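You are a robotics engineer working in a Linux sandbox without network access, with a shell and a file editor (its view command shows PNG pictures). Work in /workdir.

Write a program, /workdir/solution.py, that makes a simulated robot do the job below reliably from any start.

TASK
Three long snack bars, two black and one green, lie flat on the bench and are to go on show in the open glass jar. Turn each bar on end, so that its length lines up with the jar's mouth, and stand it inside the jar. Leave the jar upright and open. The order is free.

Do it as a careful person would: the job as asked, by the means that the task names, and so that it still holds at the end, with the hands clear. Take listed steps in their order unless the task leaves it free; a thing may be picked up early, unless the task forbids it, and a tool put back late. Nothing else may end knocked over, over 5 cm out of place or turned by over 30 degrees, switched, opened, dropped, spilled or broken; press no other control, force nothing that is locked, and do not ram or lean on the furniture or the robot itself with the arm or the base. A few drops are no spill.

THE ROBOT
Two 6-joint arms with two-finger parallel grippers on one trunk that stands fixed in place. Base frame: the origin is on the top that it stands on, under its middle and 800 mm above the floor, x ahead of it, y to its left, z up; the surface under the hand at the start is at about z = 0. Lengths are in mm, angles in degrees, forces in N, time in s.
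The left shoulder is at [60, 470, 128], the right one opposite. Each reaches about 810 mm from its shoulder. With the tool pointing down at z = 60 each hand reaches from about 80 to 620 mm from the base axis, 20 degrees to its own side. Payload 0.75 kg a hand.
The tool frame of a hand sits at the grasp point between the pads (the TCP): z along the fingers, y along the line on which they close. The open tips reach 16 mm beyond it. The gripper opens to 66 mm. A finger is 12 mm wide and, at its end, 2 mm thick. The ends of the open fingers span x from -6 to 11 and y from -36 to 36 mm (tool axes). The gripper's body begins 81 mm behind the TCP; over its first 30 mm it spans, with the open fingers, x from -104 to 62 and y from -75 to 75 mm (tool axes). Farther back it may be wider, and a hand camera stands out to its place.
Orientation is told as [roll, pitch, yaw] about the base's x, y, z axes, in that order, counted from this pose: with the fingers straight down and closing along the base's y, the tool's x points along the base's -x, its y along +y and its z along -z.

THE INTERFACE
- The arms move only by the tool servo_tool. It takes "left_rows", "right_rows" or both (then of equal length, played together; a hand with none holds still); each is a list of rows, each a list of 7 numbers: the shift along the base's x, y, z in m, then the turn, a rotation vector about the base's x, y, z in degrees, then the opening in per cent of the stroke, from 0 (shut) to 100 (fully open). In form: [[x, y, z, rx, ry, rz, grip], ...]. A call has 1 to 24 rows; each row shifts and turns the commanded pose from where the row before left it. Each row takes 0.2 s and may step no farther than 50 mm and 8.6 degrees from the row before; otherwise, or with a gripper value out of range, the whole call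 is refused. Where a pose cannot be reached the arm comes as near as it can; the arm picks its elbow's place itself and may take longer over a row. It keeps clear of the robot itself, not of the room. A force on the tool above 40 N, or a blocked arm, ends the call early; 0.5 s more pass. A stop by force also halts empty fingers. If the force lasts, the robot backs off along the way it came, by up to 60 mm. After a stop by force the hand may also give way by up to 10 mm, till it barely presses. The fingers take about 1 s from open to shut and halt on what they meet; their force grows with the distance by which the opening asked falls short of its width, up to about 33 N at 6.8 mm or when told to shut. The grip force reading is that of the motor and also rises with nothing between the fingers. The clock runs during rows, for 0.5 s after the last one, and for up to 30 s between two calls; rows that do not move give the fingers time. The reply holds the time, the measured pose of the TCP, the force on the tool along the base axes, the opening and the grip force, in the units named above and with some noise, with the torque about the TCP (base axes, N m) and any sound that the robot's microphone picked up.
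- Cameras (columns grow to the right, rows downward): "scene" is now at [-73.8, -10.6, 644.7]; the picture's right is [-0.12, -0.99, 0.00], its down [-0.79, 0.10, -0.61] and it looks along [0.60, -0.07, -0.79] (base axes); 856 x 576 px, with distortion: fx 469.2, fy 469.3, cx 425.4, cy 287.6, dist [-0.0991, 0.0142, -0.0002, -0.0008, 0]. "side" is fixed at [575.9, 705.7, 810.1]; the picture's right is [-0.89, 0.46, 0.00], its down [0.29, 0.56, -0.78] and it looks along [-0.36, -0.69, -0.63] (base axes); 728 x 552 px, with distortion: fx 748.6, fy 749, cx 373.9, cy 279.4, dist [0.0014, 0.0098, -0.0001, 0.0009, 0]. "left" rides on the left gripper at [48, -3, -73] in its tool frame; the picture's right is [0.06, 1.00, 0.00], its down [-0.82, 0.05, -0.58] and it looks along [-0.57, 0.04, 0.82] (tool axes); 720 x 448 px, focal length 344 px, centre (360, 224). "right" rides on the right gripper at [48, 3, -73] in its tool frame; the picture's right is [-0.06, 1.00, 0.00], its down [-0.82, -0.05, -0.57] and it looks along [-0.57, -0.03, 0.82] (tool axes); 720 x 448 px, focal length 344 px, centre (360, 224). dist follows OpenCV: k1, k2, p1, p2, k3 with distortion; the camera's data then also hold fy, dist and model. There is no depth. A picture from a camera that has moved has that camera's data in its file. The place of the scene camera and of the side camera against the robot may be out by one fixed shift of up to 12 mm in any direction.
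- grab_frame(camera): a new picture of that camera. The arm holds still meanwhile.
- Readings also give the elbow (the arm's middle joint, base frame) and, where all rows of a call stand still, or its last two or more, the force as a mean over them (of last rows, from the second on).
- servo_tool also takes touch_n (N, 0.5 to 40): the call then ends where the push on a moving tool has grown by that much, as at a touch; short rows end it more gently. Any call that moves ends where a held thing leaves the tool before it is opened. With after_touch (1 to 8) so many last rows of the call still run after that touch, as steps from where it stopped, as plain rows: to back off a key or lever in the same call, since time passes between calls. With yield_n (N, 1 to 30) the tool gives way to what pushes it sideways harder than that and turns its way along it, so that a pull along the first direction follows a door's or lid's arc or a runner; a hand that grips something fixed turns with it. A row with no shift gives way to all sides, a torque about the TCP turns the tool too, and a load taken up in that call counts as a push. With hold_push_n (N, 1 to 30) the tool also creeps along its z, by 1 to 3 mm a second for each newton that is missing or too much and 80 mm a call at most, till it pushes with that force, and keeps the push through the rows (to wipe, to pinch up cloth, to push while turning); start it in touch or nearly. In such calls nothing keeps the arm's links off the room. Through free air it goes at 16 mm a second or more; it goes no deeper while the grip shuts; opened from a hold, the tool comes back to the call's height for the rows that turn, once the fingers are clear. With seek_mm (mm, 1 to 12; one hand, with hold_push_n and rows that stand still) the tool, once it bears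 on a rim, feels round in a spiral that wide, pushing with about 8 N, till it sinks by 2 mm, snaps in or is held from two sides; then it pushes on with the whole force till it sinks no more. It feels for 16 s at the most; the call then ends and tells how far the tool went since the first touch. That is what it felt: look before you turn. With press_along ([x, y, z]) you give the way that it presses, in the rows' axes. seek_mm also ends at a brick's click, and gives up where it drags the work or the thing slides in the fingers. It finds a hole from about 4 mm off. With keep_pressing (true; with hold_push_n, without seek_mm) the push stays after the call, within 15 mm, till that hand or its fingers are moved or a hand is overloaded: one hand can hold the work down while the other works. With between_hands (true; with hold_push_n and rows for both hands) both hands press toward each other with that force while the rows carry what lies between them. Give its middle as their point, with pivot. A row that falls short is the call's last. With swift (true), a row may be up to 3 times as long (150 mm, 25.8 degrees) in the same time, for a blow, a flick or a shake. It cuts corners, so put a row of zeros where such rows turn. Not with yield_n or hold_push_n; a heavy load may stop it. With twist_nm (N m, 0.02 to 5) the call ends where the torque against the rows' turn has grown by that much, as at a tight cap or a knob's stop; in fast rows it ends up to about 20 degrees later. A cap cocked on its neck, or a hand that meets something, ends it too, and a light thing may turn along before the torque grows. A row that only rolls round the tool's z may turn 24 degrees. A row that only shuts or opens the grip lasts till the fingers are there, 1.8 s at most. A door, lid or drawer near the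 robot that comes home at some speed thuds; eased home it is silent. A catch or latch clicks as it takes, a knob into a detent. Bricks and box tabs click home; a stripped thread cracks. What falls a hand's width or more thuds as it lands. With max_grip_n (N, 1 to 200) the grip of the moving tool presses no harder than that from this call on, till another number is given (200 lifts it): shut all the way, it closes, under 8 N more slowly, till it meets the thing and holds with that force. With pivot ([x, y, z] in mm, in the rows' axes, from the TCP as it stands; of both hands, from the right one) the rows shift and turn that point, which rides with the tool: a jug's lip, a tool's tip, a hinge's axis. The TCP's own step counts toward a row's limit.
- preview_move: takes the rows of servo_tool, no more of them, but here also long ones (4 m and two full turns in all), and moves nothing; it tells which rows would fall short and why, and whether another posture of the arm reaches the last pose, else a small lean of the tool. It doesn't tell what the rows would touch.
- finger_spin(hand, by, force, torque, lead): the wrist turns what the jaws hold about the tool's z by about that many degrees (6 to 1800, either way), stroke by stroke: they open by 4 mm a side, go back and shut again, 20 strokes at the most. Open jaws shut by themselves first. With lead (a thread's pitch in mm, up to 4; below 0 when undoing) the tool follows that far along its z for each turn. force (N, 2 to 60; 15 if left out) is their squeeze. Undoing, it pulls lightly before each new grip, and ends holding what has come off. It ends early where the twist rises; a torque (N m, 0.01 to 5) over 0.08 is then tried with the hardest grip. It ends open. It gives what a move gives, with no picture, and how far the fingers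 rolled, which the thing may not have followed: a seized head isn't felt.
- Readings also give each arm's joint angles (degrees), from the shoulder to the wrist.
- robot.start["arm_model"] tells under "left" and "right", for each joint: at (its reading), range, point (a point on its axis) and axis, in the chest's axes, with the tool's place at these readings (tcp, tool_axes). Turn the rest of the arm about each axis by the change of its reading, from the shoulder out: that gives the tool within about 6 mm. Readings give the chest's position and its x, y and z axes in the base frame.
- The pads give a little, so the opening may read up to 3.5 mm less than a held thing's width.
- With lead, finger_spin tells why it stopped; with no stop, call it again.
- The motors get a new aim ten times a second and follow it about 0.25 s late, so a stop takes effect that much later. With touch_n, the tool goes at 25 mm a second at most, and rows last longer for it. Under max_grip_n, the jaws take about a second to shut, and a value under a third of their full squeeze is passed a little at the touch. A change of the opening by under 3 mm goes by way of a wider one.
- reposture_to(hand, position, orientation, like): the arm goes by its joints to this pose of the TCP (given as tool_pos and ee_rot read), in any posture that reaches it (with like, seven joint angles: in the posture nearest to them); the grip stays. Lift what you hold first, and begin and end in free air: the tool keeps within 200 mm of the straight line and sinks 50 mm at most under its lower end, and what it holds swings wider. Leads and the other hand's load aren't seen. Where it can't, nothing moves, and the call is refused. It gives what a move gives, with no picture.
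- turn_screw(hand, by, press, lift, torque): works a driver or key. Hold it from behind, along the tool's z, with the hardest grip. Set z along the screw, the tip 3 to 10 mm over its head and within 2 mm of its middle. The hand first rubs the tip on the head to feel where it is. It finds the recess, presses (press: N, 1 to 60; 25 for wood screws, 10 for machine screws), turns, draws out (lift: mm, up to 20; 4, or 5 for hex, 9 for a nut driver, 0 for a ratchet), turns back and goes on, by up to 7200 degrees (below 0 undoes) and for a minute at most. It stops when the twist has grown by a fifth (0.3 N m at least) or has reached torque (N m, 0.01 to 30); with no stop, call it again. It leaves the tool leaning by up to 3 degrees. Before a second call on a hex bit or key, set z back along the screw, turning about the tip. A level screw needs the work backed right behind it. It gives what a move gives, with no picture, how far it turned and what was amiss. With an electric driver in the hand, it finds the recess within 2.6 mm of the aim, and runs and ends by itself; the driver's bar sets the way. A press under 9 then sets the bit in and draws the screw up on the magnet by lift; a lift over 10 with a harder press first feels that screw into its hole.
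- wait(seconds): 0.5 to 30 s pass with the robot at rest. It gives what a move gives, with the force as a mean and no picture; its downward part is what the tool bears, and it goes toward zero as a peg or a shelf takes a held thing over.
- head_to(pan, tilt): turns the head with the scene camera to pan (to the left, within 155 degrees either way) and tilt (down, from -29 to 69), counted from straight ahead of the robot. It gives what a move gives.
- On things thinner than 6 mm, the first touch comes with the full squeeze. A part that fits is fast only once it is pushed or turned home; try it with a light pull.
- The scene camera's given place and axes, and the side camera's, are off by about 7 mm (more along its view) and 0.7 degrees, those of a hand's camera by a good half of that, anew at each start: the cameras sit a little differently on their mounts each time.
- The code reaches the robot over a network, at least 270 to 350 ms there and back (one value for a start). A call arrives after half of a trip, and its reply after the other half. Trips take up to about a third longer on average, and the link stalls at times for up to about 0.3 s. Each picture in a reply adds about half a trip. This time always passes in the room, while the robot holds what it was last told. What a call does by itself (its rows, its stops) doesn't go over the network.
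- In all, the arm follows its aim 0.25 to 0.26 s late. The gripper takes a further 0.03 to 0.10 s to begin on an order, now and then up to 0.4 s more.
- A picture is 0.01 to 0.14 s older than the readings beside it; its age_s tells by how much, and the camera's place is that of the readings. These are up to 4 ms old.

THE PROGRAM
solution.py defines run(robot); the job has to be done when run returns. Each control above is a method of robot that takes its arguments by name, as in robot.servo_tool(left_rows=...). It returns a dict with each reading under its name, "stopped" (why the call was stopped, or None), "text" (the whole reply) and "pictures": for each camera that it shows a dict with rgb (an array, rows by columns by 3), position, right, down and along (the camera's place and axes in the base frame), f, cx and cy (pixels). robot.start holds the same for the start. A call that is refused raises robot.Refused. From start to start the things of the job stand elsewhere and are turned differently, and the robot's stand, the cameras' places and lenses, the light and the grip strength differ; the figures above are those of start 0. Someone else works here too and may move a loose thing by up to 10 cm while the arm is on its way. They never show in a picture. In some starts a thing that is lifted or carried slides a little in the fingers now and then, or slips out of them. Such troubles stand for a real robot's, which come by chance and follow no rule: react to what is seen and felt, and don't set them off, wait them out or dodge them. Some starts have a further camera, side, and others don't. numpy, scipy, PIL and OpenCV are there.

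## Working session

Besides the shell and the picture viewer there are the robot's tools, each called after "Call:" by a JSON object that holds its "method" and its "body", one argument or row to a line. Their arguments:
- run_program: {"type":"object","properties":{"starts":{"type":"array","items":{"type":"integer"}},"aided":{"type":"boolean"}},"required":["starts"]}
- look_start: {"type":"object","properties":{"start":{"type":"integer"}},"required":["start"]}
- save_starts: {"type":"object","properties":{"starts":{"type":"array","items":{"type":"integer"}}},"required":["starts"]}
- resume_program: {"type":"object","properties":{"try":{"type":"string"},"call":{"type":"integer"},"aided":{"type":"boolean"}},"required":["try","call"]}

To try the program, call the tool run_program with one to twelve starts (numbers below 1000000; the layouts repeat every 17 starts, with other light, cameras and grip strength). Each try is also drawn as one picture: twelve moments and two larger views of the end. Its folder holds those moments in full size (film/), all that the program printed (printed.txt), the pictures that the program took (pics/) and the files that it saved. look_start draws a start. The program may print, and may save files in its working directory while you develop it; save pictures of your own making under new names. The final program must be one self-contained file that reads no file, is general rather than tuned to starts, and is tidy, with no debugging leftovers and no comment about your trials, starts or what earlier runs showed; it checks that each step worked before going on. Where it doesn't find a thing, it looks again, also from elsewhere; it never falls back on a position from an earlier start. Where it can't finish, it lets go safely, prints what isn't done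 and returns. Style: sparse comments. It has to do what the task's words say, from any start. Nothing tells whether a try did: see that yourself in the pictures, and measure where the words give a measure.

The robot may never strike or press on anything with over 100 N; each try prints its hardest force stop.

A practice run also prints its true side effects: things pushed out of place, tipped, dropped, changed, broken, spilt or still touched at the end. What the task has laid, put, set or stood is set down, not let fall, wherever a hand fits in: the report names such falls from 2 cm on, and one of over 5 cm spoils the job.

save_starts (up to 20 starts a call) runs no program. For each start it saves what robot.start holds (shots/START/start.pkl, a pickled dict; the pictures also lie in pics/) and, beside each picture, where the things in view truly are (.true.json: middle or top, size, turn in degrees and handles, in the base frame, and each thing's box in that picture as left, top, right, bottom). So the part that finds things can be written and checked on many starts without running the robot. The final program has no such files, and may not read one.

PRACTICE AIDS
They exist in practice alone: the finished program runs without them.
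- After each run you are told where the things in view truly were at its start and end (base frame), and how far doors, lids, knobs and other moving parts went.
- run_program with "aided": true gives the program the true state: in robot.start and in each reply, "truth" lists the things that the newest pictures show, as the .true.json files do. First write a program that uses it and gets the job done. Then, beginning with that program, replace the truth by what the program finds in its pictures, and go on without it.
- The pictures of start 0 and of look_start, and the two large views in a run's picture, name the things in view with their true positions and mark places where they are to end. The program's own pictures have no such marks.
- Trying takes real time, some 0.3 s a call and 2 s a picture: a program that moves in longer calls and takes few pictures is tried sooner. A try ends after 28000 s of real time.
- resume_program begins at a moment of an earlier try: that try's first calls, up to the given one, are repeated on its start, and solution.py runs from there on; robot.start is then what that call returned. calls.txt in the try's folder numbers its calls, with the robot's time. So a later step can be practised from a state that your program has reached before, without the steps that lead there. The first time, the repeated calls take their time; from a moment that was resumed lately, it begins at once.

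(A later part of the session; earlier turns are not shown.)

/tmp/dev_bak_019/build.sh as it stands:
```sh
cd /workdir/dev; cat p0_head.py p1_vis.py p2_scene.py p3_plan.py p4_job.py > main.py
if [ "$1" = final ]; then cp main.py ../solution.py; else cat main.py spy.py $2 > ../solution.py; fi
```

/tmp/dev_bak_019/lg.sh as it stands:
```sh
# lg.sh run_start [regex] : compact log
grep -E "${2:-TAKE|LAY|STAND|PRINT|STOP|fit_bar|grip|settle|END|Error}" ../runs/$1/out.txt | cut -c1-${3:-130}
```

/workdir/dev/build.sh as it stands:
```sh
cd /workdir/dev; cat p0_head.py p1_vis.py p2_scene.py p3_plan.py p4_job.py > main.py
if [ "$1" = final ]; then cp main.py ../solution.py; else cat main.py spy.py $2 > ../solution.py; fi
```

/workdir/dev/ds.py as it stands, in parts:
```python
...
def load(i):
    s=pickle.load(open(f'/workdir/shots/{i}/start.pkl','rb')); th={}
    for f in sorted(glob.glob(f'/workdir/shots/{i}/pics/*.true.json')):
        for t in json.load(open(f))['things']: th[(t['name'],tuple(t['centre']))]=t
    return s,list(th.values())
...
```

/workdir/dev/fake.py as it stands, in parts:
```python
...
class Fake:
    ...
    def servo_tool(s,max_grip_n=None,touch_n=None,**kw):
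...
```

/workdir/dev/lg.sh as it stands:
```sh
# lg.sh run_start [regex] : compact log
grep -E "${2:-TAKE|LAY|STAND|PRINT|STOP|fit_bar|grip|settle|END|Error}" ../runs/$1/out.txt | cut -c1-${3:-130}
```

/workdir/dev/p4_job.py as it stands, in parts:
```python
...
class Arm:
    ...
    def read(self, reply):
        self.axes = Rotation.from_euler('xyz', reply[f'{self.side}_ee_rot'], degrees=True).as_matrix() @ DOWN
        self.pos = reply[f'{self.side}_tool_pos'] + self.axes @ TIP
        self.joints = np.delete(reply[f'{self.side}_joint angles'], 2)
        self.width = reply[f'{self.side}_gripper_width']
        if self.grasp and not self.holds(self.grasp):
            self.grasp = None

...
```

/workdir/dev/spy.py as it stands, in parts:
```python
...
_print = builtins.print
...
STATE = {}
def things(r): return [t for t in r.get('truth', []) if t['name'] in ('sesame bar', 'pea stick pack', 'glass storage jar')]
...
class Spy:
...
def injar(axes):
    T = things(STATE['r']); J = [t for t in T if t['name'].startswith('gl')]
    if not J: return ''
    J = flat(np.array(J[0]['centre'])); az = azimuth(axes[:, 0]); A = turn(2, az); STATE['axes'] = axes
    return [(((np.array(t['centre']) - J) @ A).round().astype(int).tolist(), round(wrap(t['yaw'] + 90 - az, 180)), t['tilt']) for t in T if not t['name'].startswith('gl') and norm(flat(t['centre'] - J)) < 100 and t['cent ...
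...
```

```bash
cd /workdir/dev; sed -n 1,420p p4_job.py
```

```text
# ---------------------------------------------------------------- moving

class Arm:
    """One arm, moved and read in the frame between its fingertips."""

    def __init__(self, robot, side):
        self.robot, self.side = robot, side
        self.mount, self.mount_quality = camera_mount(side)[0], 0.55
        self.lean, self.lean_quality = np.eye(3), 0.4  # how the jar seems to lean when this arm is over it
        self.grasp = self.bar = None
        self.read(robot.start)
        self.opening = min(self.width, STROKE)

    def read(self, reply):
        self.axes = Rotation.from_euler('xyz', reply[f'{self.side}_ee_rot'], degrees=True).as_matrix() @ DOWN
        self.pos = reply[f'{self.side}_tool_pos'] + self.axes @ TIP
        self.joints = np.delete(reply[f'{self.side}_joint angles'], 2)
        self.width = reply[f'{self.side}_gripper_width']
        if self.grasp and not self.holds(self.grasp):
            self.grasp = None

    def holds(self, grasp):
        return self.opening == 0 and (BAR_WIDTH - 6 if grasp.end_on else BAR_MID) < self.width < BAR_WIDTH + 6

    def check_hold(self):
        if not self.grasp:
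            raise Trouble(f'the {self.bar.colour} bar has slipped out')

    def send(self, steps, **options):
        rows = [[*map(float, step), 100 * self.opening / STROKE] for step in steps]
        for i in range(0, len(rows), 24):
            reply = self.robot.servo_tool(**{f'{self.side}_rows': rows[i:i + 24]}, **options)
            self.read(reply)
            if reply['stopped']:
                if 'touch_n' in options:
                    return
                raise Trouble(f"the {self.side} arm stopped: {reply['stopped']}")

    def follow(self, pos, axes, step, **options):
        """Goes from the measured pose through closely spaced poses, step mm a row at the most."""
        tcp = pos - axes @ TIP
        turns = norm(rotvec(axes[1:] @ np.swapaxes(axes[:-1], 1, 2)))
        done = np.r_[0, np.cumsum(np.maximum(norm(np.diff(tcp, axis=0)) / step, turns / min(step / 3, 6.5)))]
        marks = np.searchsorted(done, np.linspace(0, done[-1], int(done[-1]) + 2)[1:-1])
        tcp = np.vstack([self.pos - self.axes @ TIP, tcp[marks], tcp[-1]])
        axes = np.concatenate([[self.axes], axes[marks], axes[-1:]])
        self.send(np.hstack([np.diff(tcp, axis=0) / 1000, rotvec(axes[1:] @ np.swapaxes(axes[:-1], 1, 2))]), **options)

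    def go(self, pos, axes=None, step=25, **options):
        t = np.linspace(0, 1, 400)[:, None]
        spin = np.zeros(3) if axes is None else rotvec(axes @ self.axes.T)
        self.follow(self.pos + t * (pos - self.pos),
                    Rotation.from_rotvec(t * spin, degrees=True).as_matrix() @ self.axes, step, **options)

    def settle(self, pos, axes, within, step=12):
        """Goes to a pose and takes up what the soft joints leave over."""
        for _ in range(4):
            self.go(pos, axes, step)
            if norm(pos - self.pos) < within and norm(rotvec(axes @ self.axes.T)) < 2.5:
                return
        if norm(pos - self.pos) > within + 6:
            raise Trouble(f'the {self.side} arm does not get where it should')

    def touch_down(self, pos, axes, beyond, before=14):
        """Sinks to a pose and a little farther, unless it meets something first."""
        self.go(pos + before * UP, axes, 8)
        self.go(pos - beyond * UP, axes, 2, touch_n=6)
        if self.pos[2] > pos[2] + 4:  # friction in the joints can pass for a light touch
            self.go(pos - beyond * UP, axes, 2, touch_n=15)

    def travel(self, room, goal):
        load = self.grasp and self.grasp.load
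        way = room.route(self.side, self.joints, goal, opening=self.width, load=load)
        q = np.concatenate([np.linspace(a, b, 400) for a, b in zip(way, way[1:])])
        self.follow(*forward(self.side, q)[:2], 36)

    def grip(self, opening):
        self.opening = opening
        self.send([np.zeros(6)], max_grip_n=18)

    def look(self):
        picture = self.robot.grab_frame(camera=self.side)['pictures'][self.side]
        if self.width > 60:
            mount, quality = fit_mount(picture, self.side, self.width)
            if quality > self.mount_quality:
                self.mount, self.mount_quality = mount, quality
        return View(picture, self.pos + self.axes @ self.mount, camera_mount(self.side)[1] @ self.axes.T)

    def sight_jar(self, view, mouth, span):
        """Where the hand's camera has the jar's mouth."""
        mouth, quality = fit_rim(view, mouth, self.lean, span)
        if quality < 0.3:
            raise Trouble('the jar is not where it was')
        lean, quality = fit_lean(view, mouth)
        if quality > self.lean_quality:
            self.lean, self.lean_quality = lean, quality
        return mouth

    def aim(self, way, i, mouth):
        """Where the mouth will seem to be from pose i of a way into the jar, and that pose."""
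        pos, hand = placed(way, mouth, self.lean)
        # The lean is mostly an error of the wrist, which turns the view but not the path.
        drift = 0.65 * (np.eye(3) - self.lean) @ (pos[i] - self.pos)
        return mouth + drift, pos[i] + drift, hand[i]

    def fingers_in(self, view):
        """Mask of the fingers in a picture of this hand's camera."""
        finger = np.array([[x * (6 + 0.4 * depth), self.width / 2 + y * (2 + 0.6 * depth), -depth]
                           for x in (-1, 1) for y in (0, 1) for depth in (0, 65)])
        return np.any([view.cover(place(finger * (1, s, 1), self.pos, self.axes), 8) for s in (-1, 1)], 0)


# ---------------------------------------------------------------- the job

HEAD_POSES = [(0, 62), (-25, 55), (25, 55)]
ROUNDS = 30


class Job:
    def __init__(self, robot):
        self.robot = robot
        self.arms = {side: Arm(robot, side) for side in SIGN}
        self.room = Room(np.where((GRID[..., 0] > 520) | (np.abs(GRID[..., 1]) > 640), 450, 170))
        self.heights = self.stack = self.head = self.eye = self.trying = None
        self.scene_fix = np.zeros(4)
        self.inside, self.failed = [], []
        self.shares = Counter()  # what the jar last showed of each colour
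        self.upright = False
        self.squeeze = 0  # how far the hand may reach into the margin round low things

    def missing(self):
        return list((WANTED - Counter(self.inside)).elements())

    def holder(self):
        return next((arm for arm in self.arms.values() if arm.grasp), None)

    def failures(self, side, what, centre, direction):
        """How often this arm has failed at this very move."""
        count = np.zeros(np.broadcast_shapes(centre.shape, direction.shape)[:-1])
        for old_side, old_what, old_centre, old_direction in self.failed:
            if old_side == side and old_what == what:
                count += (norm(centre - old_centre) < 20) & (norm(direction - old_direction) < 0.3)
        return count

    def park(self):
        for arm in self.arms.values():
            over_jar = self.room.jar is not None and norm(flat(arm.pos - self.room.jar)) < JAR_OUT
            height = JAR_TOP + 135 if over_jar else 130
            if arm.pos[2] < height - 20:
                arm.go(flat(arm.pos) + height * UP, step=20)
            if np.abs(arm.joints - HOME).max() > 12:
                arm.travel(self.room, HOME)

    # ------------------------------------------------------------ looking

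    def scene(self, pan, tilt):
        if (pan, tilt) != self.head:
            self.robot.head_to(pan=pan, tilt=tilt)
            self.head = pan, tilt
        view = View(self.robot.grab_frame(camera='scene')['pictures']['scene'])
        fix, quality = fit_scene_camera(view)
        if quality > 0.6:
            self.scene_fix = fix
        view.pos, view.axes = view.pos + self.scene_fix[:3], view.axes @ turn(2, self.scene_fix[3]).T
        self.eye = view.pos
        return view

    def bars_in(self, view, jar, hidden=False):
        """The bars on the bench; a poor likeness will do for a missing one where the bench was bare."""
        glassy = view.cover(jar_points(jar), 3).astype(np.float32)
        bars = []
        for rating, bar in find_bars(view, hidden):
            if self.inside and sample(glassy, view.project(bar_points(bar))).mean() > 0.6:
                continue
            lacking = self.missing().count(bar.colour) > [other.colour for other in bars].count(bar.colour)
            new = self.heights is not None and not self.heights[cell_of(bar.centre)]
            if rating > 0.7 or rating > 0.5 and lacking and new:
                bars.append(bar)
        return bars

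    def survey(self):
        """Finds the jar, the bars on the bench and the room that is left round them."""
        for head in HEAD_POSES:
            view = self.scene(*head)
            jar, quality = find_jar(view)
            self.upright = quality > 0.45
            if self.upright:
                break
        else:
            raise Trouble('the jar is not to be seen standing')
        bars = self.bars_in(view, jar)
        heights = height_map(view, jar, bars, bool(self.inside))
        if self.heights is None:
            self.heights = heights
        heights = np.maximum(heights, self.heights)
        shrunk = ndimage.grey_erosion(heights, footprint=disc(self.squeeze / CELL))
        self.room = Room(np.where(heights > 75, heights, shrunk), jar, bars)

    def look_over(self, target):
        """The bars that a hand's camera finds round a place on the bench."""
        poses = placed(overview(), flat(target), turn(2, AZIMUTHS))
        merit = np.array([np.minimum(self.room.margin(side, poses, 25), 10) for side in SIGN])
        if merit.max() < 0:
            return []
        j, k = np.unravel_index((merit - np.abs(wrap(AZIMUTHS)) / 50 - 99 * (merit < 0)).argmax(), merit.shape)
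        arm = list(self.arms.values())[j]
        arm.grip(STROKE)
        arm.travel(self.room, inverse(arm.side, poses.pos[k, 0], poses.axes[k, 0]))
        view = arm.look()
        bars = self.bars_in(view, self.room.jar, arm.fingers_in(view))
        self.park()
        return bars

    def search(self):
        """Looks for bars with the head turned, then with the hands: behind the jar and all over the bench."""
        jar = self.room.jar
        for head in HEAD_POSES[1:]:
            bars = self.bars_in(self.scene(*head), jar)
            if bars:
                return bars
        targets = [(x, y, 0) for y in (150, -150, 420, -420) for x in (200, 420)]
        for target in np.array([jar + 130 * unit(flat(jar - self.eye)), *targets]):
            bars = self.look_over(target)
            if bars:
                return self.look_over(bars[0].centre) or bars
        return []

    # ------------------------------------------------------------ choosing

    def entries(self):
        """For each arm and each direction of the stack: what it costs to go in so, and the extra tilt."""
        count = min(len(self.inside), 2)
        costs = {}
        for side in SIGN:
            margin = np.array([np.min([way_in_margin(self.room, side, AZIMUTHS, k, extra) for k in range(count, 3)], 0)
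                               for extra in STEEP])
            cost = np.where(margin > 0, np.array(STEEP)[:, None] / 3 + np.maximum(12 - margin, 0) / 2, np.inf)
            cost += 20 * self.failures(side, 'stand', self.room.jar, heading(AZIMUTHS))
            if self.inside:
                cost += (wrap(AZIMUTHS - self.stack) / 5) ** 2
            costs[side] = cost.min(0), np.take(STEEP, cost.argmin(0))
        return costs

    def choose(self):
        """Bars with the arm that is to stand them and their axes for a pinch where they lie, the best first."""
        room, entries = self.room, self.entries()
        pinches, cost = {}, np.zeros((len(room.bars), 2, len(AZIMUTHS)))
        for (i, bar), (j, side) in itertools.product(enumerate(room.bars), enumerate(SIGN)):
            axes = flipped(bar)
            margin = PINCH.margin(room, side, bar.centre, axes, bar)
            failures = self.failures(side, PINCH, bar.centre, axes[..., 0])
            price = np.where((margin > 0) & (failures < 2), np.maximum(8 - margin, 0) + 10 * failures, np.inf)
            pinches[i, j] = axes[price.argmin()] if price.min() < 20 else None
            cost[i, j] = entries[side][0] + min(price.min(), 20)
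        if not self.inside:
            self.stack = AZIMUTHS[cost.min(1).sum(0).argmin()]
            cost += (wrap(AZIMUTHS - self.stack) / 5) ** 2
        cost = cost.min(2)
        order = sorted(np.ndindex(cost.shape), key=lambda ij: cost[ij])
        return [(room.bars[i], list(SIGN)[j], pinches[i, j]) for i, j in order if np.isfinite(cost[i, j])]

    def spots_for(self, side, bar):
        """Free places in plain view from which this arm can pinch a bar, and how good they are."""
        centres, axes = staging_spots()
        body = place(np.outer(np.linspace(-55, 55, 5), EX), centres, axes)
        gap = self.room.distance(body, [bar]).min(-1) - 40
        sight = np.min([self.room.distance(body + t * (self.eye - body), [bar]) for t in (0.1, 0.17, 0.24)], (0, -1))
        free = (gap > 0) & (sight > 10) & (self.failures(side, PINCH, centres, axes[..., 0]) == 0)
        centres, axes = centres[free], axes[free]
        margin = np.minimum(np.minimum(PINCH.margin(self.room, side, centres, axes, bar), gap[free]), 25)
        good = margin > min(8, margin.max(initial=0) / 2)
        return centres[good], axes[good], margin[good]

    def best_spot(self, side, grasp, spots, bar, start, start_axes):
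        """The merit, middle and axes of the spot that is best reached with this hold."""
        centres, axes, merit = spots
        if not len(centres):
            return None
        centres, axes, merit = np.tile(centres, (2, 1)), np.concatenate([axes, axes @ turn(2, 180)]), np.tile(merit, 2)
        margin = grasp.level().margin(self.room, side, centres, axes, bar)
        spin = np.abs(wrap(azimuth(axes[..., 0]) - azimuth(start_axes[:, 0])))
        merit = merit + np.minimum(margin, 15) - norm(centres - start) / 25 - spin / 30
        merit[(margin < 2) | (self.failures(side, 'lay', centres, axes[..., 0]) > 0)] = -np.inf
        k = merit.argmax()
        return (merit[k], centres[k], axes[k]) if np.isfinite(merit[k]) else None

    def plan_shift(self, bar, to_side):
        """How to move a bar to where an arm can pinch it: the arm, its grasp and the bar's axes and goal."""
        spots = self.spots_for(to_side, bar)
        plans = []
        for side in SIGN:
            grasps = []
            for grasp in LIFTS:
                for axes, margin in zip(flipped(bar), grasp.margin(self.room, side, bar.centre, flipped(bar), bar)):
                    if margin > 0 and not self.failures(side, grasp, bar.centre, axes[:, 0]):
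                        grasps.append((1.5 * min(margin, 12) - grasp.cost, grasp, axes))
            for merit, grasp, axes in sorted(grasps, key=lambda g: -g[0])[:4]:
                spot = self.best_spot(side, grasp, spots, bar, bar.centre, axes)
                if spot:
                    plans.append((merit + spot[0], side, grasp, axes, spot[1:]))
        return max(plans, key=lambda plan: plan[0])[1:] if plans else None

    # ------------------------------------------------------------ handling

    def sight_bar(self, arm, bar, end_on):
        """Where the hand's camera has the bar, and how well it fits."""
        view = arm.look()
        seen, quality = fit_bar(view, bar, [46, 46, 28, 8, 9, 13], FROM_BEHIND if end_on else FROM_ABOVE, 60000)
        if end_on:
            return seen, quality
        if quality < 0.5:
            seen, quality = fit_bar(view, bar._replace(centre=bar.centre + 7 * UP), [40, 40, 12, 0, 0, 20], ON_EDGE, 20000)
            seen = seen._replace(centre=seen.centre - 7 * UP)
        return seen._replace(axes=turn(2, azimuth(seen.axes[:, 0]))), quality

    def take(self, arm, bar, axes, grasp):
        """Looks at a bar from close by, grips it and lifts it."""
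        self.trying = arm.side, grasp, bar.centre, axes[:, 0]
        planned, hand = placed(grasp.poses, bar.centre, axes)
        arm.bar = bar._replace(axes=axes)
        arm.grip(STROKE)
        arm.travel(self.room, inverse(arm.side, planned[0], hand[0]))
        arm.settle(planned[1], hand[1], 8, 20)
        seen, quality = self.sight_bar(arm, arm.bar, grasp.end_on)
        pos, hand = placed(grasp.poses, seen.centre, seen.axes)
        # An offset that shows a second time is the arm's own error.
        if quality < 0.5 or norm(pos[3] - planned[3]) > (42 if self.failures(*self.trying) else 30):
            raise Trouble(f'the {bar.colour} bar is not where it was')
        if grasp.opening < STROKE:
            arm.grip(grasp.opening)
        arm.settle(pos[2], hand[2], 4)
        if grasp.end_on:
            seen, quality = fit_bar(arm.look(), seen, [9, 9, 7, 4, 5, 5], FROM_BEHIND, 8000)
            if quality < 0.5:
                raise Trouble(f'the {bar.colour} bar is not where it was')
            arm.settle(placed(grasp.poses, seen.centre, seen.axes).pos[3], hand[3], 2.5, 8)
        else:
            arm.touch_down(pos[3], hand[3], 8)
        arm.grip(0)
        if not arm.holds(grasp):
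            arm.go(arm.pos + 14 * UP)
            arm.grip(grasp.opening)
            raise Trouble(f'the fingers missed the {bar.colour} bar')
        arm.grasp = grasp
        self.room.bars = [other for other in self.room.bars if other is not bar]
        arm.go(arm.pos + 110 * UP, step=20)
        arm.check_hold()

    def lay(self, arm, centre, axes):
        """Sets the held bar down; one that stands on its edge is then nudged from both sides to tip it flat."""
        self.trying = arm.side, 'lay', centre, axes[:, 0]
        grasp = arm.grasp.level()
        pos, hand = placed(grasp.poses, centre, axes)
        arm.travel(self.room, inverse(arm.side, pos[3] + 110 * UP, hand[3]))
        arm.settle(pos[3] + 50 * UP, hand[3], 6, 20)
        arm.touch_down(pos[3], hand[3], 14, 28)
        on_edge = arm.width < BAR_WIDTH - 3
        arm.grip(40 if on_edge else 56)
        if on_edge:
            start = arm.pos + 15 * UP
            for push in (0, 26, -26, -14):
                arm.settle(start + push * axes[:, 1], hand[3], 3, 6)
        arm.go(arm.pos + 120 * UP)

    def put_down(self, arm):
        """Lays the held bar where it can be taken anew, or else back where it was."""
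        entries = self.entries()
        for side in sorted(SIGN, key=lambda side: entries[side][0].min()):
            spot = self.best_spot(arm.side, arm.grasp, self.spots_for(side, None), None, arm.bar.centre, arm.bar.axes)
            if spot:
                return self.lay(arm, *spot[1:])
        self.lay(arm, arm.bar.centre, arm.bar.axes)

    def stand(self, arm):
        """Brings the pinched bar over the jar and stands it inside."""
        cost, extra = self.entries()[arm.side]
        k = (cost + (wrap(AZIMUTHS - self.stack) / 5) ** 2).argmin()
        if not np.isfinite(cost[k]):
            return self.put_down(arm)
        self.trying = arm.side, 'stand', self.room.jar, heading(AZIMUTHS[k])
        slot, mouth, axes = min(len(self.inside), 2), self.room.jar + JAR_TOP * UP, turn(2, AZIMUTHS[k])
        pos, hand = placed(way_in(slot, extra[k]), mouth, axes)
        arm.travel(self.room, inverse(arm.side, pos[0], hand[0]))
        arm.settle(pos[0], hand[0], 10, 20)
        view = arm.look()
        droop = fit_droop(view, arm.pos + arm.axes @ PINCH.load.pos, arm.axes @ PINCH.load.axes)
        return self.lower(arm, placed(way_in(slot, extra[k], droop), np.zeros(3), axes), arm.sight_jar(view, mouth, 34))

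    def lower(self, arm, way, mouth):
        """Lowers the bar into the jar by sight, lets go and sees that it is in."""
        try:
            for i, within, step, span in ((1, 4, 20, 22), (2, 4, 10, 11), (3, 2.5, 10, 9)):
                for _ in range(2):
                    expected, pos, hand = arm.aim(way, i, mouth)
                    arm.settle(pos, hand, within, step)
                    mouth = arm.sight_jar(arm.look(), expected, span)
                    if norm(mouth - expected) < 12:
                        break
            mouth, pos, hand = arm.aim(way, 4, mouth)
            arm.go(0.4 * arm.pos + 0.6 * pos, hand, 8)
            arm.go(pos, hand, 5)
        except Trouble as trouble:
            if arm.grasp:
                raise
            print(trouble)
        # After a slip, only a gain in its colour shows that the bar has come down inside.
        colour = arm.bar.colour
        least = 0.02 + (0 if arm.grasp else self.shares[colour])
        arm.grip(BAR_WIDTH + 5)
        for i, step, opening in ((3, 10, BAR_WIDTH + 5), (1, 25, BAR_WIDTH + 5), (0, 25, STROKE)):
            if i == 0 or arm.pos[2] < mouth[2] + way.pos[i, 2]:
                mouth, pos, hand = arm.aim(way, i, mouth)
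                arm.opening = opening
                arm.go(pos, hand, step)
        view = arm.look()
        self.shares = contents(view, fit_rim(view, mouth, arm.lean, 15)[0], arm.lean)
        if self.shares[colour] < least:
            raise Trouble(f'the {colour} bar is not to be seen in the jar')
        self.inside.append(colour)
```

```bash
cd /workdir/dev; sed -n '421,$p' p4_job.py
```

```text
    def fetch(self):
        """Stands a bar in the jar, or moves one to where it can be pinched."""
        for bar, side, axes in self.choose():
            if axes is not None:
                self.take(self.arms[side], bar, axes, PINCH)
                return self.stand(self.arms[side])
            plan = self.plan_shift(bar, side)
            if plan:
                side, grasp, axes, spot = plan
                self.take(self.arms[side], bar, axes, grasp)
                return self.lay(self.arms[side], *spot)
        self.squeeze += 6
        raise Trouble('no way was found to take a bar')

    def step(self):
        """Takes stock and makes the next move; returns True when none is left."""
        self.park()
        self.survey()
        arm = self.holder()
        if arm:
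            return self.stand(arm) if arm.grasp is PINCH else self.put_down(arm)
        if self.missing() and not self.room.bars:
            self.room.bars = self.search()
        if not self.room.bars or self.squeeze > 12:
            return True
        return self.fetch()

    def leave(self):
        """Puts back what is still held and clears the hands away."""
        arm = self.holder()
        if arm:
            self.lay(arm, arm.bar.centre, arm.bar.axes)
        self.park()
        return True

    def repeat(self, move, rounds):
        for _ in range(rounds):
            self.trying = None
            try:
                if move():
                    return
            except (Trouble, self.robot.Refused) as trouble:
                print(trouble)
                if self.trying:
                    self.failed.append(self.trying)


def run(robot):
    job = Job(robot)
    job.repeat(job.step, ROUNDS)
    job.repeat(job.leave, 3)
    if job.missing():
        print('Not done: these bars are not in the jar:', ', '.join(job.missing()))
    if not job.upright:
        print('Not done: the jar was not seen standing upright.')
```

```bash
cd /workdir/dev; cat hang.py; cat spy.py; python hang.py 028; sh lg.sh 028_start1054 "fit_jar|lean|droop"
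```

```text
import sys,re,glob,ast
for d in sorted(sum([glob.glob('../runs/'+p+'*') for p in sys.argv[1:]],[])):
    rows=[];cur=None;pf=None
    for l in open(d+'/out.txt'):
        if 'fit_bar' in l: pf=l
        if 'STAND' in l: cur=dict(side=l.split()[2][0],az=l.split()[3],h=[],lean='',fin=None); rows.append(cur)
        elif cur and 'lean' in l: cur['lean']=l.split('lean')[1].strip()
        elif cur and 'fit_jar' in l and '[(' in l:
            L=ast.literal_eval(l[l.index('[('):])
            hi=[b for b in L if b[0][2]>95]
            if hi: cur['h'].append(hi[0])
            else: cur['fin']=L
    print(d[8:], rows[0]['az'] if rows else '')
    for r in rows:
        if r['h']: print('  ',r['side'],[b[2] for b in r['h']], r['h'][-1][0], r['h'][-1][1], '->', sorted([(b[0][0],b[2]) for b in r['fin'] or []],reverse=True), r['lean'])


# ================= development only
import builtins, pickle, time, traceback
LOG = []
_out = open('out.txt', 'w')
np.set_printoptions(suppress=True, precision=1, linewidth=200)
_print = builtins.print
def say(*a): _print(f'[{len(CALLS)}]', *a, file=_out, flush=True)
def print(*a): say('PRINT', *a); _print(*a)
CALLS = []
STATE = {}
def things(r): return [t for t in r.get('truth', []) if t['name'] in ('sesame bar', 'pea stick pack', 'glass storage jar')]
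def brief(r): return [(t['name'][:3], [round(v) for v in t['centre']], round(t['yaw'] + 90) % 180, t.get('tilt')) for t in things(r)]
class Spy:
    def __init__(s, rb): s.rb = rb; s.start = rb.start; s.Refused = rb.Refused; s.n = 0
    def __getattr__(s, name):
        def f(**kw):
            r = getattr(s.rb, name)(**kw)
            slim = {k: v for k, v in r.items() if k not in ('pictures', 'text')}
            slim['pictures'] = {c: {k: v for k, v in p.items() if k != 'rgb'} for c, p in r.get('pictures', {}).items()}
            CALLS.append((name, kw, slim))
            for c, p in r.get('pictures', {}).items():
                cv2.imwrite(f'my_{len(CALLS):03d}_{c}.png', p['rgb'][:, :, ::-1]); STATE['pic'] = len(CALLS); STATE['r'] = r
            if r.get('stopped'): say('STOP', 'touch' if 'as much as was asked' in r['stopped'] else r['stopped'])
            return r
        return f
def spy(obj, name, after=None, before=None):
    get = (lambda: obj[name]) if isinstance(obj, dict) else (lambda: getattr(obj, name))
    f = get()
    def g(*a, **k):
        if before: before(*a, **k)
        r = f(*a, **k)
        if after: after(r, *a, **k)
        return r
    if isinstance(obj, dict): obj[name] = g
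    else: setattr(obj, name, g)
def _bar(r, view, bar, span, parts, tries=0):
    if tries == 1000: return
    end_on = parts is FROM_BEHIND
    b, q = r; LOG.append(('bar', STATE['pic'], view.pos, view.axes, tuple(bar), tuple(b), q, end_on))
    say('  fit_bar', (b.centre - bar.centre) @ bar.axes, rotvec(bar.axes.T @ b.axes), round(q, 2), 'EDGE' if parts is ON_EDGE else '')
def _jar(r, view, mouth, axes, span, tries=0):
    axes = axes @ turn(2, STATE['job'].stack)
    LOG.append(('jar', STATE['pic'], view.pos, view.axes, mouth, axes, (r[0], axes, r[1])))
    say('  fit_jar', (r[0] - mouth) @ axes, round(r[1], 2), injar(axes))
def injar(axes):
    T = things(STATE['r']); J = [t for t in T if t['name'].startswith('gl')]
    if not J: return ''
    J = flat(np.array(J[0]['centre'])); az = azimuth(axes[:, 0]); A = turn(2, az); STATE['axes'] = axes
    return [(((np.array(t['centre']) - J) @ A).round().astype(int).tolist(), round(wrap(t['yaw'] + 90 - az, 180)), t['tilt']) for t in T if not t['name'].startswith('gl') and norm(flat(t['centre'] - J)) < 100 and t['centre'][2] > 25]
def _survey(r, job):
    STATE['job'] = job
    say('SURVEY', job.room.jar, [(b.colour[0], *b.centre[:2].round().astype(int).tolist(), round(float(azimuth(b.axes[:, 0])) % 180)) for b in job.room.bars], 'inside', len(job.inside))
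    if 'truth' in STATE['r']: say('  truth', brief(STATE['r']), injar(STATE['axes']) if 'axes' in STATE else '')
    LOG.append(('survey', STATE['pic'], job.room.jar, [tuple(b) for b in job.room.bars], job.heights.astype('f2'), job.scene_fix))
def _settle(r, arm, pos, axes, within, step=0):
    F = CALLS[-1][2][arm.side + '_force']
    if norm(arm.pos - pos) > within or norm(np.array(F)) > 22: say('  settle', arm.pos - pos, rotvec(arm.axes @ axes.T), F)
def _grip(r, arm, opening):
    if 30 < opening < 42: say('  released from', injar(STATE['axes']) if 'axes' in STATE else '')
    if opening < 50: say('  grip', opening, arm.width, arm.pos, CALLS[-1][2][arm.side + '_force'])
G = globals()
spy(G, 'fit_bar', _bar); spy(G, 'fit_rim', _jar); spy(G, 'fit_lean', lambda r, *a: say('  lean', rotvec(r[0]), round(r[1], 2))); spy(G, 'contents', lambda r, *a: say('  contents', {k: round(float(v), 3) for k, v in r.items()})); spy(Job, 'survey', _survey); spy(Arm, 'settle', _settle); spy(Arm, 'grip', _grip)
spy(G, 'fit_droop', lambda r, *a: say('  droop', round(float(r), 1)))
spy(G, 'find_jar', lambda r, v: say('  find_jar', r[0], round(r[1], 2)))
spy(G, 'find_bars', lambda r, v, h: say('  find_bars', [(round(float(q), 2), b.colour[0], b.centre[:2].round().tolist()) for q, b in r if q > .45]))
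spy(Job, 'take', before=lambda job, arm, bar, A, g: say('TAKE', arm.side, bar.colour, bar.centre[:2].round(), round(float(azimuth(A[:, 0]))), *(() if g.end_on else (g.along, g.tilt, g.opening))))
spy(Job, 'lay', before=lambda job, arm, c, a: say('LAY', c, round(float(azimuth(a[:, 0])))))
spy(Job, 'stand', before=lambda job, arm: say('STAND', arm.side, job.stack))
_run = run
def run(robot):
    t = time.time()
    try: _run(Spy(robot))
    except Exception: say(traceback.format_exc()); raise
    finally:
        say('END real', round(time.time() - t), 'sim', [c[2]['time_s'] for c in CALLS if 'time_s' in c[2]][-1:])
        pickle.dump((CALLS, LOG), open('log.pkl', 'wb'))
028_start1054 0.0
   r [87, 89, 86, 82] [11, 4, 114] 9 -> [(25, 78)] [-8.5  8.3 -0.6] 0.21
   r [87, 88, 88, 82] [-2, 1, 126] 3 -> [(25, 75), (-6, 56)] [4.1 4.1 0.1] 0.39
   r [87, 88, 88, 82] [-21, -1, 136] 2 -> [(25, 75), (-2, 58), (-28, 87)] [3.8 4.1 0.1] 0.29
028_start1059 220.0
   l [83, 90, 87, 83] [16, -1, 121] 4 -> [(28, 77)] [-1.   3.5 -0. ] 0.41
   l [79, 90, 88, 84] [1, -1, 133] 4 -> [(27, 77), (6, 77)] [-1.8  3.6 -0.1] 0.43
   l [82, 90, 89, 84] [-21, -2, 132] 4 -> [(27, 77), (6, 76), (-21, 70)] [-1.1  3.6 -0. ] 0.44
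028_start1062 0.0
   r [77, 89, 86, 82] [19, -4, 124] -1 -> [(31, 83)] [-1.6 -4.1  0.1] 0.5
   r [81, 88, 86, 79] [-1, 0, 132] -2 -> [(31, 84), (9, 83)] [-1.9 -4.2  0.1] 0.33
   r [79, 88, 87, 82] [-19, -4, 134] 3 -> [(31, 84), (9, 82), (-12, 82)] [-1.4 -3.9  0. ] 0.48
028_start1067 0.0
   r [82, 86, 83, 80] [15, -3, 123] -5 -> [(27, 77)] [-8.7  7.4 -0.6] 0.34
   r [82, 90, 89, 84] [-1, -2, 129] -3 -> [(27, 76), (7, 76)] [-7.7  7.  -0.5] 0.31
   r [82, 90, 89, 84] [-22, 1, 135] -9 -> [(27, 76), (7, 76), (-16, 74)] [0.8 0.4 0. ] 0.27
028_start1069 0.0
   r [90, 94, 87, 83] [16, 2, 121] 0 -> [(28, 78)] [3.9 5.2 0.2] 0.46
   r [93, 90, 89, 84] [-3, 2, 126] 3 -> [(28, 78), (6, 77)] [3.6 5.2 0.2] 0.57
   r [92, 89, 88, 87, 82] [-23, -1, 129] 0 -> [(28, 77), (7, 76), (-14, 75)] [2.  7.4 0.1] 0.28
028_start1070 270.0
   l [79, 86, 83, 80] [14, 2, 123] 5 -> [(27, 77)] [-2.6  0.3 -0. ] 0.48
   l [81, 87, 87, 82] [-2, 1, 129] 1 -> [(27, 76), (6, 76)] [-2.9 -0.2  0. ] 0.63
   l [81, 88, 87, 81] [-22, 2, 134] -2 -> [(27, 76), (6, 76), (-18, 71)] [-2.6 -0.5  0. ] 0.32
[19]   droop 3.5
[19]   fit_jar [-8.   4.6 -9. ] 0.44 [([-67, -2, 271], 7, 87)]
[19]   lean [4.5 3.4 0.1] 0.41
[21]   fit_jar [1.1 5.4 2.1] 0.7 [([-2, -4, 254], 8, 89)]
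[21]   lean [4.4 4.4 0.2] 0.49
[24]   fit_jar [-1.3 -2.5 -7.7] 0.55 [([9, 3, 169], 8, 86)]
[24]   lean [4.2 3.5 0.1] 0.44
[27]   fit_jar [-4.1  2.1 -4.1] 0.37 [([11, 4, 114], 9, 82)]
[27]   lean [-8.5  8.3 -0.6] 0.21
[34]   fit_jar [ 1.2 -6.6 13.6] 0.46 [([25, 12, 66], 14, 78)]
[72]   droop 3.7
[72]   fit_jar [-6.3  2.4 -9.6] 0.41 [([25, 12, 66], 14, 78), ([-67, 1, 269], 2, 87)]
[72]   lean [1.1 6.8 0.1] 0.24
[74]   fit_jar [-0.8  5.2  2. ] 0.68 [([25, 12, 66], 14, 78), ([-11, -6, 254], 2, 88)]
[74]   lean [4.5 4.2 0.2] 0.61
[77]   fit_jar [ 0.7 -3.  -0.7] 0.44 [([25, 12, 66], 14, 78), ([-14, 1, 192], 3, 88)]
[77]   lean [4.3 4.6 0.2] 0.4
[80]   fit_jar [1.7 0.5 2. ] 0.63 [([25, 12, 66], 14, 78), ([-2, 1, 126], 3, 82)]
[80]   lean [4.1 4.1 0.1] 0.39
[87]   fit_jar [-1.4 -3.2 -2.5] 0.52 [([25, 12, 66], 21, 75), ([-6, -4, 57], 23, 56)]
[124]   droop 4.4
[124]   fit_jar [-7.6  3.  -8.4] 0.39 [([25, 12, 66], 21, 75), ([-66, 1, 272], 0, 87), ([-6, -4, 57], 23, 56)]
[124]   lean [-8.4 -7.2  0.5] 0.27
[126]   fit_jar [0.1 3.  0.4] 0.5 [([25, 12, 66], 21, 75), ([-27, -6, 259], 1, 88), ([-6, -4, 57], 23, 56)]
[126]   lean [3.  2.9 0.1] 0.17
[128]   fit_jar [ 1.6 -3.6 -0.1] 0.63 [([25, 12, 66], 21, 75), ([-28, 0, 183], 2, 88), ([-6, -4, 57], 23, 56)]
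[128]   lean [-1.1 -7.8  0.1] 0.2
[131]   fit_jar [0.9 0.4 2.1] 0.61 [([25, 12, 66], 21, 75), ([-21, -1, 136], 2, 82), ([-6, -4, 57], 23, 56)]
[131]   lean [3.8 4.1 0.1] 0.29
[138]   fit_jar [-3.7  0.  -1.3] 0.53 [([25, 12, 66], 21, 75), ([-28, 8, 67], -57, 87), ([-2, -9, 58], 21, 58)]
```

```bash
cd /workdir/dev; cat mk_replay.py; cat calls.py; python calls.py 028_start1054 78 88; ls ../runs/028_start1054 | head -30; grep -n "released" ../runs/02[468]_start10{20,37,54}/out.txt 2>/dev/null
```

```text
# mk_replay.py run a b az [edit] : solution.py that replays calls a..b with a truth picture after each
import sys,pickle,glob
d=glob.glob('../runs/'+sys.argv[1])[0]; C,L=pickle.load(open(d+'/log.pkl','rb'))
calls=[(n,kw) for n,kw,r in C[int(sys.argv[2])-1:int(sys.argv[3])] if n=='servo_tool']
open('e_replay.py','w').write(f'''
REPLAY={calls!r}
def run(robot):
    rb=Spy(robot)
    for n,kw in REPLAY:
        side=[k for k in kw if k.endswith('rows')][0][:-5]
        rb.servo_tool(**kw); rb.grab_frame(camera=side); _print({sys.argv[4]})
''')
import sys,pickle,glob,numpy as np
np.set_printoptions(suppress=True,precision=1,linewidth=220)
d=sorted(glob.glob('../runs/*'))[-1] if sys.argv[1]=='last' else sorted(glob.glob('../runs/'+sys.argv[1]+'*'))[0]
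C,L=pickle.load(open(d+'/log.pkl','rb'))
for i in range(int(sys.argv[2])-1,min(int(sys.argv[3]),len(C))):
    n,kw,r=C[i]
    if n=='servo_tool':
        s=[k for k in kw if k.endswith('rows')][0][:-5]; R=np.array(kw[s+'_rows'])
        print(i+1,s[0],len(R),R[:,:3].sum(0)*1000,R[:,3:6].sum(0),round(R[-1,6]),'->',r[s+'_tool_pos'],r[s+'_ee_rot'],np.delete(r[s+'_joint angles'],2).round().astype(int),np.round(r[s+'_force']).astype(int),r[s+'_gripper_width'],r['stopped'] or '',{k:v for k,v in kw.items() if not k.endswith('rows')} or '',{k:v for k,v in r.items() if 'sound' in k} or '')
    else: print(i+1,n,kw)
78 r 7 [ 17.2   0.5 -62.5] [-0.2  5.1  0.3] 0 -> [384.3, -51.2, 202.7] [-7.3, 30.4, 176.4] [  61   20   73  -26   68 -112] [1 2 5] 33.0   
79 r 2 [  2.7   0.3 -18. ] [-1.7  1.2  0. ] 0 -> [387.2, -50.8, 183.3] [-5.1, 29.2, 177.5] [  60   22   73  -25   68 -112] [-5 -8 -1] 33.0   
80 grab_frame {'camera': 'right'}
81 r 3 [  6.    0.9 -20.2] [0.1 0.9 0.1] 0 -> [393.8, -50.0, 166.1] [-5.1, 28.5, 177.7] [  60   23   74  -25   65 -112] [-2  0  4] 33.0   
82 r 4 [  3.2   0.7 -16.6] [ 0.1  0.2 -0.1] 0 -> [396.0, -49.6, 149.2] [-5.2, 28.3, 177.7] [  59   24   76  -25   63 -112] [2 3 6] 33.0   
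83 r 1 [0. 0. 0.] [0. 0. 0.] 59 -> [396.0, -50.0, 148.3] [-5.2, 28.1, 177.8] [  59   24   76  -24   63 -112] [-3 -4  2] 39.0  {'max_grip_n': 18} 
84 r 4 [-7.3 -0.3 38.5] [-0.  -1.2 -0.4] 59 -> [391.5, -51.1, 165.3] [-3.3, 27.9, 177.8] [  60   24   73  -25   68 -112] [-1 -3 -7] 39.4   
85 r 6 [-19.8  -1.5 146.3] [ 1.6 -7.5  0.2] 59 -> [374.6, -49.2, 321.5] [-6.8, 36.1, 176.7] [  64   22   50  -30   87 -119] [ -6 -12 -10] 39.4   
86 r 3 [-49.8  -4.2   3.2] [-1.   6.5 -0.1] 100 -> [326.0, -49.7, 316.8] [-3.3, 29.8, 178.4] [  68   21   49  -27   95 -117] [ 2  4 -4] 66.1   
87 grab_frame {'camera': 'right'}
88 r 24 [  12.1 -385.4   28.5] [  36.5   15.4 -149. ] 100 -> [340.4, -438.6, 361.0] [-6.4, 1.0, 23.9] [ 11 -10  75  -7 114 -16] [11  4  9] 66.1   
calls.txt
film
film.png
log.pkl
my_003_scene.png
my_007_right.png
my_010_right.png
my_019_right.png
my_021_right.png
my_024_right.png
my_027_right.png
my_034_right.png
my_037_scene.png
my_041_right.png
my_057_scene.png
my_061_right.png
my_063_right.png
my_072_right.png
my_074_right.png
my_077_right.png
my_080_right.png
my_087_right.png
my_090_scene.png
my_094_left.png
my_109_scene.png
my_113_right.png
my_116_right.png
my_124_right.png
my_126_right.png
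my_128_right.png
../runs/024_start1020/out.txt:17:[31]   released from [([12, 2, 119], 9, 79)]
../runs/024_start1020/out.txt:46:[86]   released from [([24, 4, 65], 13, 73), ([-9, 1, 121], 4, 77)]
../runs/024_start1020/out.txt:85:[162]   released from [([24, 3, 65], 9, 73), ([-26, 1, 128], 3, 82), ([-8, -2, 58], 10, 57)]
../runs/026_start1037/out.txt:25:[41]   released from [([10, 3, 116], 10, 84)]
../runs/026_start1037/out.txt:57:[95]   released from [([26, 9, 66], 19, 76), ([-3, 3, 122], 4, 84)]
../runs/026_start1037/out.txt:88:[153]   released from [([26, 8, 66], 17, 76), ([-24, 0, 127], 4, 86), ([-7, 12, 60], 9, 61)]
../runs/028_start1054/out.txt:19:[30]   released from [([11, 4, 114], 9, 82)]
../runs/028_start1054/out.txt:53:[83]   released from [([25, 12, 66], 14, 78), ([-2, 1, 126], 3, 82)]
../runs/028_start1054/out.txt:87:[134]   released from [([25, 12, 66], 21, 75), ([-21, -1, 136], 2, 82), ([-6, -4, 57], 23, 56)]
```

```bash
cd /workdir/dev; cat > e_replay.py <<'EOF'
import pickle as _p
REPLAY=%s
def run(robot):
    rb=Spy(robot)
    for n,kw in REPLAY:
        side=[k for k in kw if k.endswith('rows')][0][:-5]
        r=rb.servo_tool(**kw); rb.grab_frame(camera='scene'); _print(r['right_tool_pos'], injar(np.eye(3)), [t['centre'] for t in things(STATE['r']) if t['name'][0]=='g'])
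EOF
python - <<'EOF'
import pickle
C,L=pickle.load(open('/workdir/runs/028_start1054/log.pkl','rb'))
calls=[(n,kw) for n,kw,r in C[80:85] if n=='servo_tool']
s=open('e_replay.py').read()%repr(calls)
open('e_replay.py','w').write(s)
EOF
sh build.sh x e_replay.py; sed -n 76,84p ../runs/028_start1054/calls.txt | cut -c1-150
```

```text
76 210.9 s servo_tool
77 211.2 s grab_frame
78 216.8 s servo_tool
79 218.0 s servo_tool
80 218.3 s grab_frame
81 222.9 s servo_tool
82 224.5 s servo_tool
83 225.7 s servo_tool
84 227.3 s servo_tool
```

Call:
{"method": "resume_program", "body": {
  "try": "028_start1054",
  "call": 80,
  "aided": true
}}

```text
start 1054: the program ran to its end; ended at 226 s after 10 calls; force stops 0; side effects: none; picture: runs/029_start1054/film.png
truly, at the start (base frame, mm): sesame bar middle [213.0, -105.0, 10.0], turned -85.0 degrees; glass storage jar middle [394.0, -43.0, 82.0], turned 170.0 degrees; pea stick pack middle [247.0, 219.0, 10.0], turned -143.0 degrees; sesame bar middle [293.0, -361.0, 10.0], turned 106.0 degrees; stock card middle [586.0, 530.0, 430.0], turned -90.0 degrees; purple tub lid middle [370.0, 364.0, 64.0], turned -90.0 degrees; green tub lid middle [230.0, 364.0, 64.0], turned -90.0 degrees; ink pad middle [606.0, 375.0, 438.0], turned -90.0 degrees; spray bottle trigger middle [403.0, 750.0, 225.0], turned to -0.0 degrees (shut 0.0, open 20.0); sweet scoop middle [300.0, 499.0, 21.0], turned 2.0 degrees; tub with the purple lid middle [370.0, 364.0, 33.0], turned -90.0 degrees; tub with the green lid middle [230.0, 364.0, 33.0], turned -90.0 degrees; tongs middle [326.0, 590.0, 15.0], turned 0.0 degrees; rubber stamp middle [606.0, 680.0, 469.0], turned -90.0 degrees; spray bottle middle [440.0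, 750.0, 135.0], turned 0.0 degrees; tub with the white lid middle [606.0, 220.0, 463.0], turned -90.0 degrees
truly, at the end (base frame, mm): sesame bar middle [411.0, -32.0, 67.0], turned 107.0 degrees; glass storage jar middle [384.0, -44.0, 82.0], turned 168.0 degrees; pea stick pack middle [247.0, 219.0, 10.0], turned -143.0 degrees; sesame bar middle [389.0, -30.0, 67.0], turned -73.0 degrees; stock card middle [586.0, 530.0, 430.0], turned -90.0 degrees; purple tub lid middle [370.0, 364.0, 64.0], turned -90.0 degrees; green tub lid middle [230.0, 364.0, 64.0], turned -90.0 degrees; ink pad middle [606.0, 375.0, 438.0], turned -90.0 degrees; spray bottle trigger middle [403.0, 750.0, 225.0], turned to -0.0 degrees (shut 0.0, open 20.0); sweet scoop middle [300.0, 499.0, 21.0], turned 2.0 degrees; tub with the purple lid middle [370.0, 364.0, 33.0], turned -90.0 degrees; tub with the green lid middle [230.0, 364.0, 33.0], turned -90.0 degrees; tongs middle [326.0, 590.0, 15.0], turned 0.0 degrees; lid middle [550.0, -80.0, 13.0], turned -90.0 degrees; tub with the white lid middle [606.0, 220.0, 463.0], turned -90.0 degrees; rubber stamp middle [606.0, 680.0, 469.0], turned -90.0 degrees
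truly, parts that move: spray bottle trigger turns from 0 (shut) to 20 (open) degrees: -0 at the start, -0 to -0 on the way, -0 at the end; shop scale tare button slides from 0 (shut) to 2 (open) mm: -0 at the start, -0 to -0 on the way, -0 at the end
[393.3, -50.3, 165.2] [([25, 13, 66], 20, 78), ([10, 3, 108], 3, 81)] [[382.0, -45.0, 82.0]]
[394.5, -48.7, 149.7] [([27, 12, 67], 17, 81), ([9, 4, 92], 4, 81)] [[384.0, -44.0, 82.0]]
[395.5, -49.8, 147.6] [([27, 12, 67], 17, 81), ([5, 14, 67], 17, 81)] [[384.0, -44.0, 82.0]]
[391.3, -51.5, 162.9] [([27, 12, 67], 17, 81), ([5, 14, 67], 17, 81)] [[384.0, -44.0, 82.0]]
[374.5, -49.8, 322.1] [([27, 12, 67], 17, 81), ([5, 14, 67], 17, 81)] [[384.0, -44.0, 82.0]]
```

```bash
cd /workdir/dev; python calls.py 028_start1054 18 34; sh lg.sh 028_start1054 "truth" 250 | head -4;  python calls.py 026_start1037 36 44; sh lg.sh 026_start1037 "truth|fit_jar" 250 | head -8
```

```text
18 r 1 [-2.8 -6.  15.2] [ 1.8 -1.2 -0.1] 0 -> [322.3, -47.7, 325.1] [0.1, 34.0, 179.8] [  70   22   47  -32   97 -118] [ 7 17  9] 33.5   
19 grab_frame {'camera': 'right'}
20 r 4 [ 63.8  -7.2 -18.5] [ 4.5 -2.1  0.2] 0 -> [384.4, -55.3, 309.2] [-5.7, 35.9, 176.6] [  63   21   53  -30   85 -119] [ 6 15  8] 33.5   
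21 grab_frame {'camera': 'right'}
22 r 9 [ 15.9   7.9 -85.3] [-0.2  3.9  0.4] 0 -> [398.1, -52.6, 234.7] [-6.8, 32.5, 176.6] [  60   21   66  -26   72 -115] [3 7 6] 33.5   
23 r 2 [  2.2   5.2 -10.8] [-1.3  0.6 -0.2] 0 -> [400.1, -49.8, 224.2] [-5.9, 32.0, 176.7] [  60   22   66  -26   72 -115] [ -9 -17  -7] 33.5   
24 grab_frame {'camera': 'right'}
25 r 6 [  6.2   1.3 -53.1] [-0.6  3.   0.4] 0 -> [406.7, -47.4, 176.8] [-5.3, 29.7, 177.6] [  59   24   71  -25   67 -114] [0 3 6] 33.5   
26 r 1 [-0.4 -1.1 -5.7] [-0.2  0.7 -0.2] 0 -> [406.3, -47.9, 170.8] [-5.2, 28.9, 177.4] [  59   25   71  -24   66 -114] [0 4 5] 33.5   
27 grab_frame {'camera': 'right'}
28 r 4 [  1.7   1.7 -29.3] [-0.1  0.9  0.2] 0 -> [407.5, -46.7, 143.7] [-5.2, 28.0, 177.4] [  58   26   74  -24   63 -113] [-5 -8  3] 33.5   
29 r 5 [  1.5   1.7 -21.8] [-0.2 -0.   0.2] 0 -> [413.6, -44.6, 139.5] [-6.4, 29.4, 177.1] [  58   26   75  -25   60 -112] [ 5  6 23] 33.0   
30 r 1 [0. 0. 0.] [0. 0. 0.] 59 -> [414.3, -45.0, 139.7] [-6.7, 29.4, 176.8] [  58   26   75  -25   60 -112] [ 6  7 20] 35.3  {'max_grip_n': 18} 
31 r 3 [-11.4  -2.1  27.2] [-1.4  0.5 -0.1] 59 -> [400.9, -50.0, 141.2] [-3.2, 27.5, 177.9] [  59   26   74  -25   65 -112] [ -4 -10  -4] 38.5   
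32 r 7 [-17.    0.7 155.8] [ 1.6 -7.6  0.1] 59 -> [381.6, -44.5, 283.1] [-3.2, 33.9, 178.5] [  63   24   53  -29   85 -118] [-2 -5 -7] 39.3   
33 r 3 [-61.8  -4.4  28. ] [ 1.8  4.4 -0. ] 100 -> [325.0, -45.4, 309.0] [-4.2, 30.0, 177.8] [  68   20   52  -26   92 -116] [ 1  0 -7] 66.3   
34 grab_frame {'camera': 'right'}
[3]   truth [('ses', [213, -105, 10], 5, 0), ('gla', [394, -43, 82], 80, 0), ('pea', [247, 219, 10], 127, 0), ('ses', [293, -361, 10], 16, 0)] 
[37]   truth [('ses', [415, -30, 66], 14, 78), ('gla', [390, -42, 82], 82, 0), ('pea', [247, 219, 10], 127, 0), ('ses', [293, -361, 10], 16, 0)] [([25, 12, 66], 14, 78)]
[57]   truth [('ses', [415, -30, 66], 14, 78), ('gla', [390, -42, 82], 82, 0), ('pea', [247, 219, 10], 127, 0), ('ses', [373, -283, 10], 143, 0)] [([25, 12, 66], 14, 78)]
[90]   truth [('ses', [415, -30, 66], 21, 75), ('gla', [390, -42, 82], 82, 0), ('pea', [247, 219, 10], 127, 0), ('ses', [384, -46, 57], 23, 56)] [([25, 12, 66], 21, 75), ([-6, -4, 57], 23, 56)]
36 grab_frame {'camera': 'right'}
37 r 6 [  7.1  -4.1 -51.4] [-0.1  2.8  0.5] 0 -> [401.6, -47.9, 172.4] [-5.0, 31.1, 177.9] [  60   24   73  -27   65 -112] [0 3 5] 33.2   
38 grab_frame {'camera': 'right'}
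39 r 5 [  1.9   2.4 -33.4] [-0.1  1.3 -0.4] 0 -> [403.2, -45.4, 146.2] [-6.0, 30.1, 176.6] [  59   25   76  -27   62 -110] [ 1  2 11] 33.2   
40 r 6 [  2.6   1.3 -25.3] [-1.   0.3  0.4] 0 -> [409.8, -43.4, 143.9] [-7.0, 31.4, 176.6] [  59   25   76  -28   59 -109] [-6 -7 23] 32.7   
41 r 1 [0. 0. 0.] [0. 0. 0.] 59 -> [411.3, -43.8, 144.4] [-7.1, 31.5, 176.4] [  59   25   76  -28   59 -109] [-1  0 27] 36.5  {'max_grip_n': 18} 
42 r 3 [-11.5  -3.7  21.5] [-1.8  0.8 -0.1] 59 -> [397.0, -47.1, 145.0] [-4.0, 29.6, 177.3] [  60   25   75  -27   64 -110] [-6 -9  6] 38.5   
43 r 7 [-12.2  -9.9 150.1] [ 0.7 -7.2  0.2] 59 -> [386.0, -53.0, 259.7] [-0.2, 34.6, -179.7] [  63   22   60  -31   82 -117] [ 1  0 -6] 39.0   
44 r 4 [-64.1  -5.1  50.2] [ 4.   3.4 -0.3] 100 -> [322.2, -54.4, 314.0] [-4.4, 31.7, 177.7] [  69   17   56  -28   91 -115] [ 1  0 -8] 66.4   
[3]   truth [('ses', [213, -105, 10], 5, 0), ('gla', [394, -43, 82], 80, 0), ('pea', [247, 219, 10], 127, 0), ('ses', [293, -361, 10], 16, 0)] 
[12]   truth [('ses', [135, -123, 10], 5, 0), ('gla', [394, -43, 82], 80, 0), ('pea', [247, 219, 10], 127, 0), ('ses', [293, -361, 10], 16, 0)] 
[28]   fit_jar [-5.6  6.2 -8.3] 0.51 [([-69, -4, 271], 7, 87)]
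[33]   fit_jar [2.3 4.2 3.2] 0.64 [([-2, -5, 253], 8, 90)]
[36]   fit_jar [ 1.5 -7.2 -6.3] 0.57 [([6, 8, 168], 8, 87)]
[38]   fit_jar [-1.9 -2.1 -6.3] 0.37 [([10, 3, 116], 10, 84)]
[45]   fit_jar [-2.6  6.7 11.4] 0.46 [([26, 9, 66], 19, 76)]
[48]   truth [('ses', [419, -31, 66], 19, 76), ('gla', [393, -40, 82], 80, 0), ('pea', [247, 219, 10], 127, 0), ('ses', [293, -361, 10], 16, 0)] [([26, 9, 66], 19, 76)]
```

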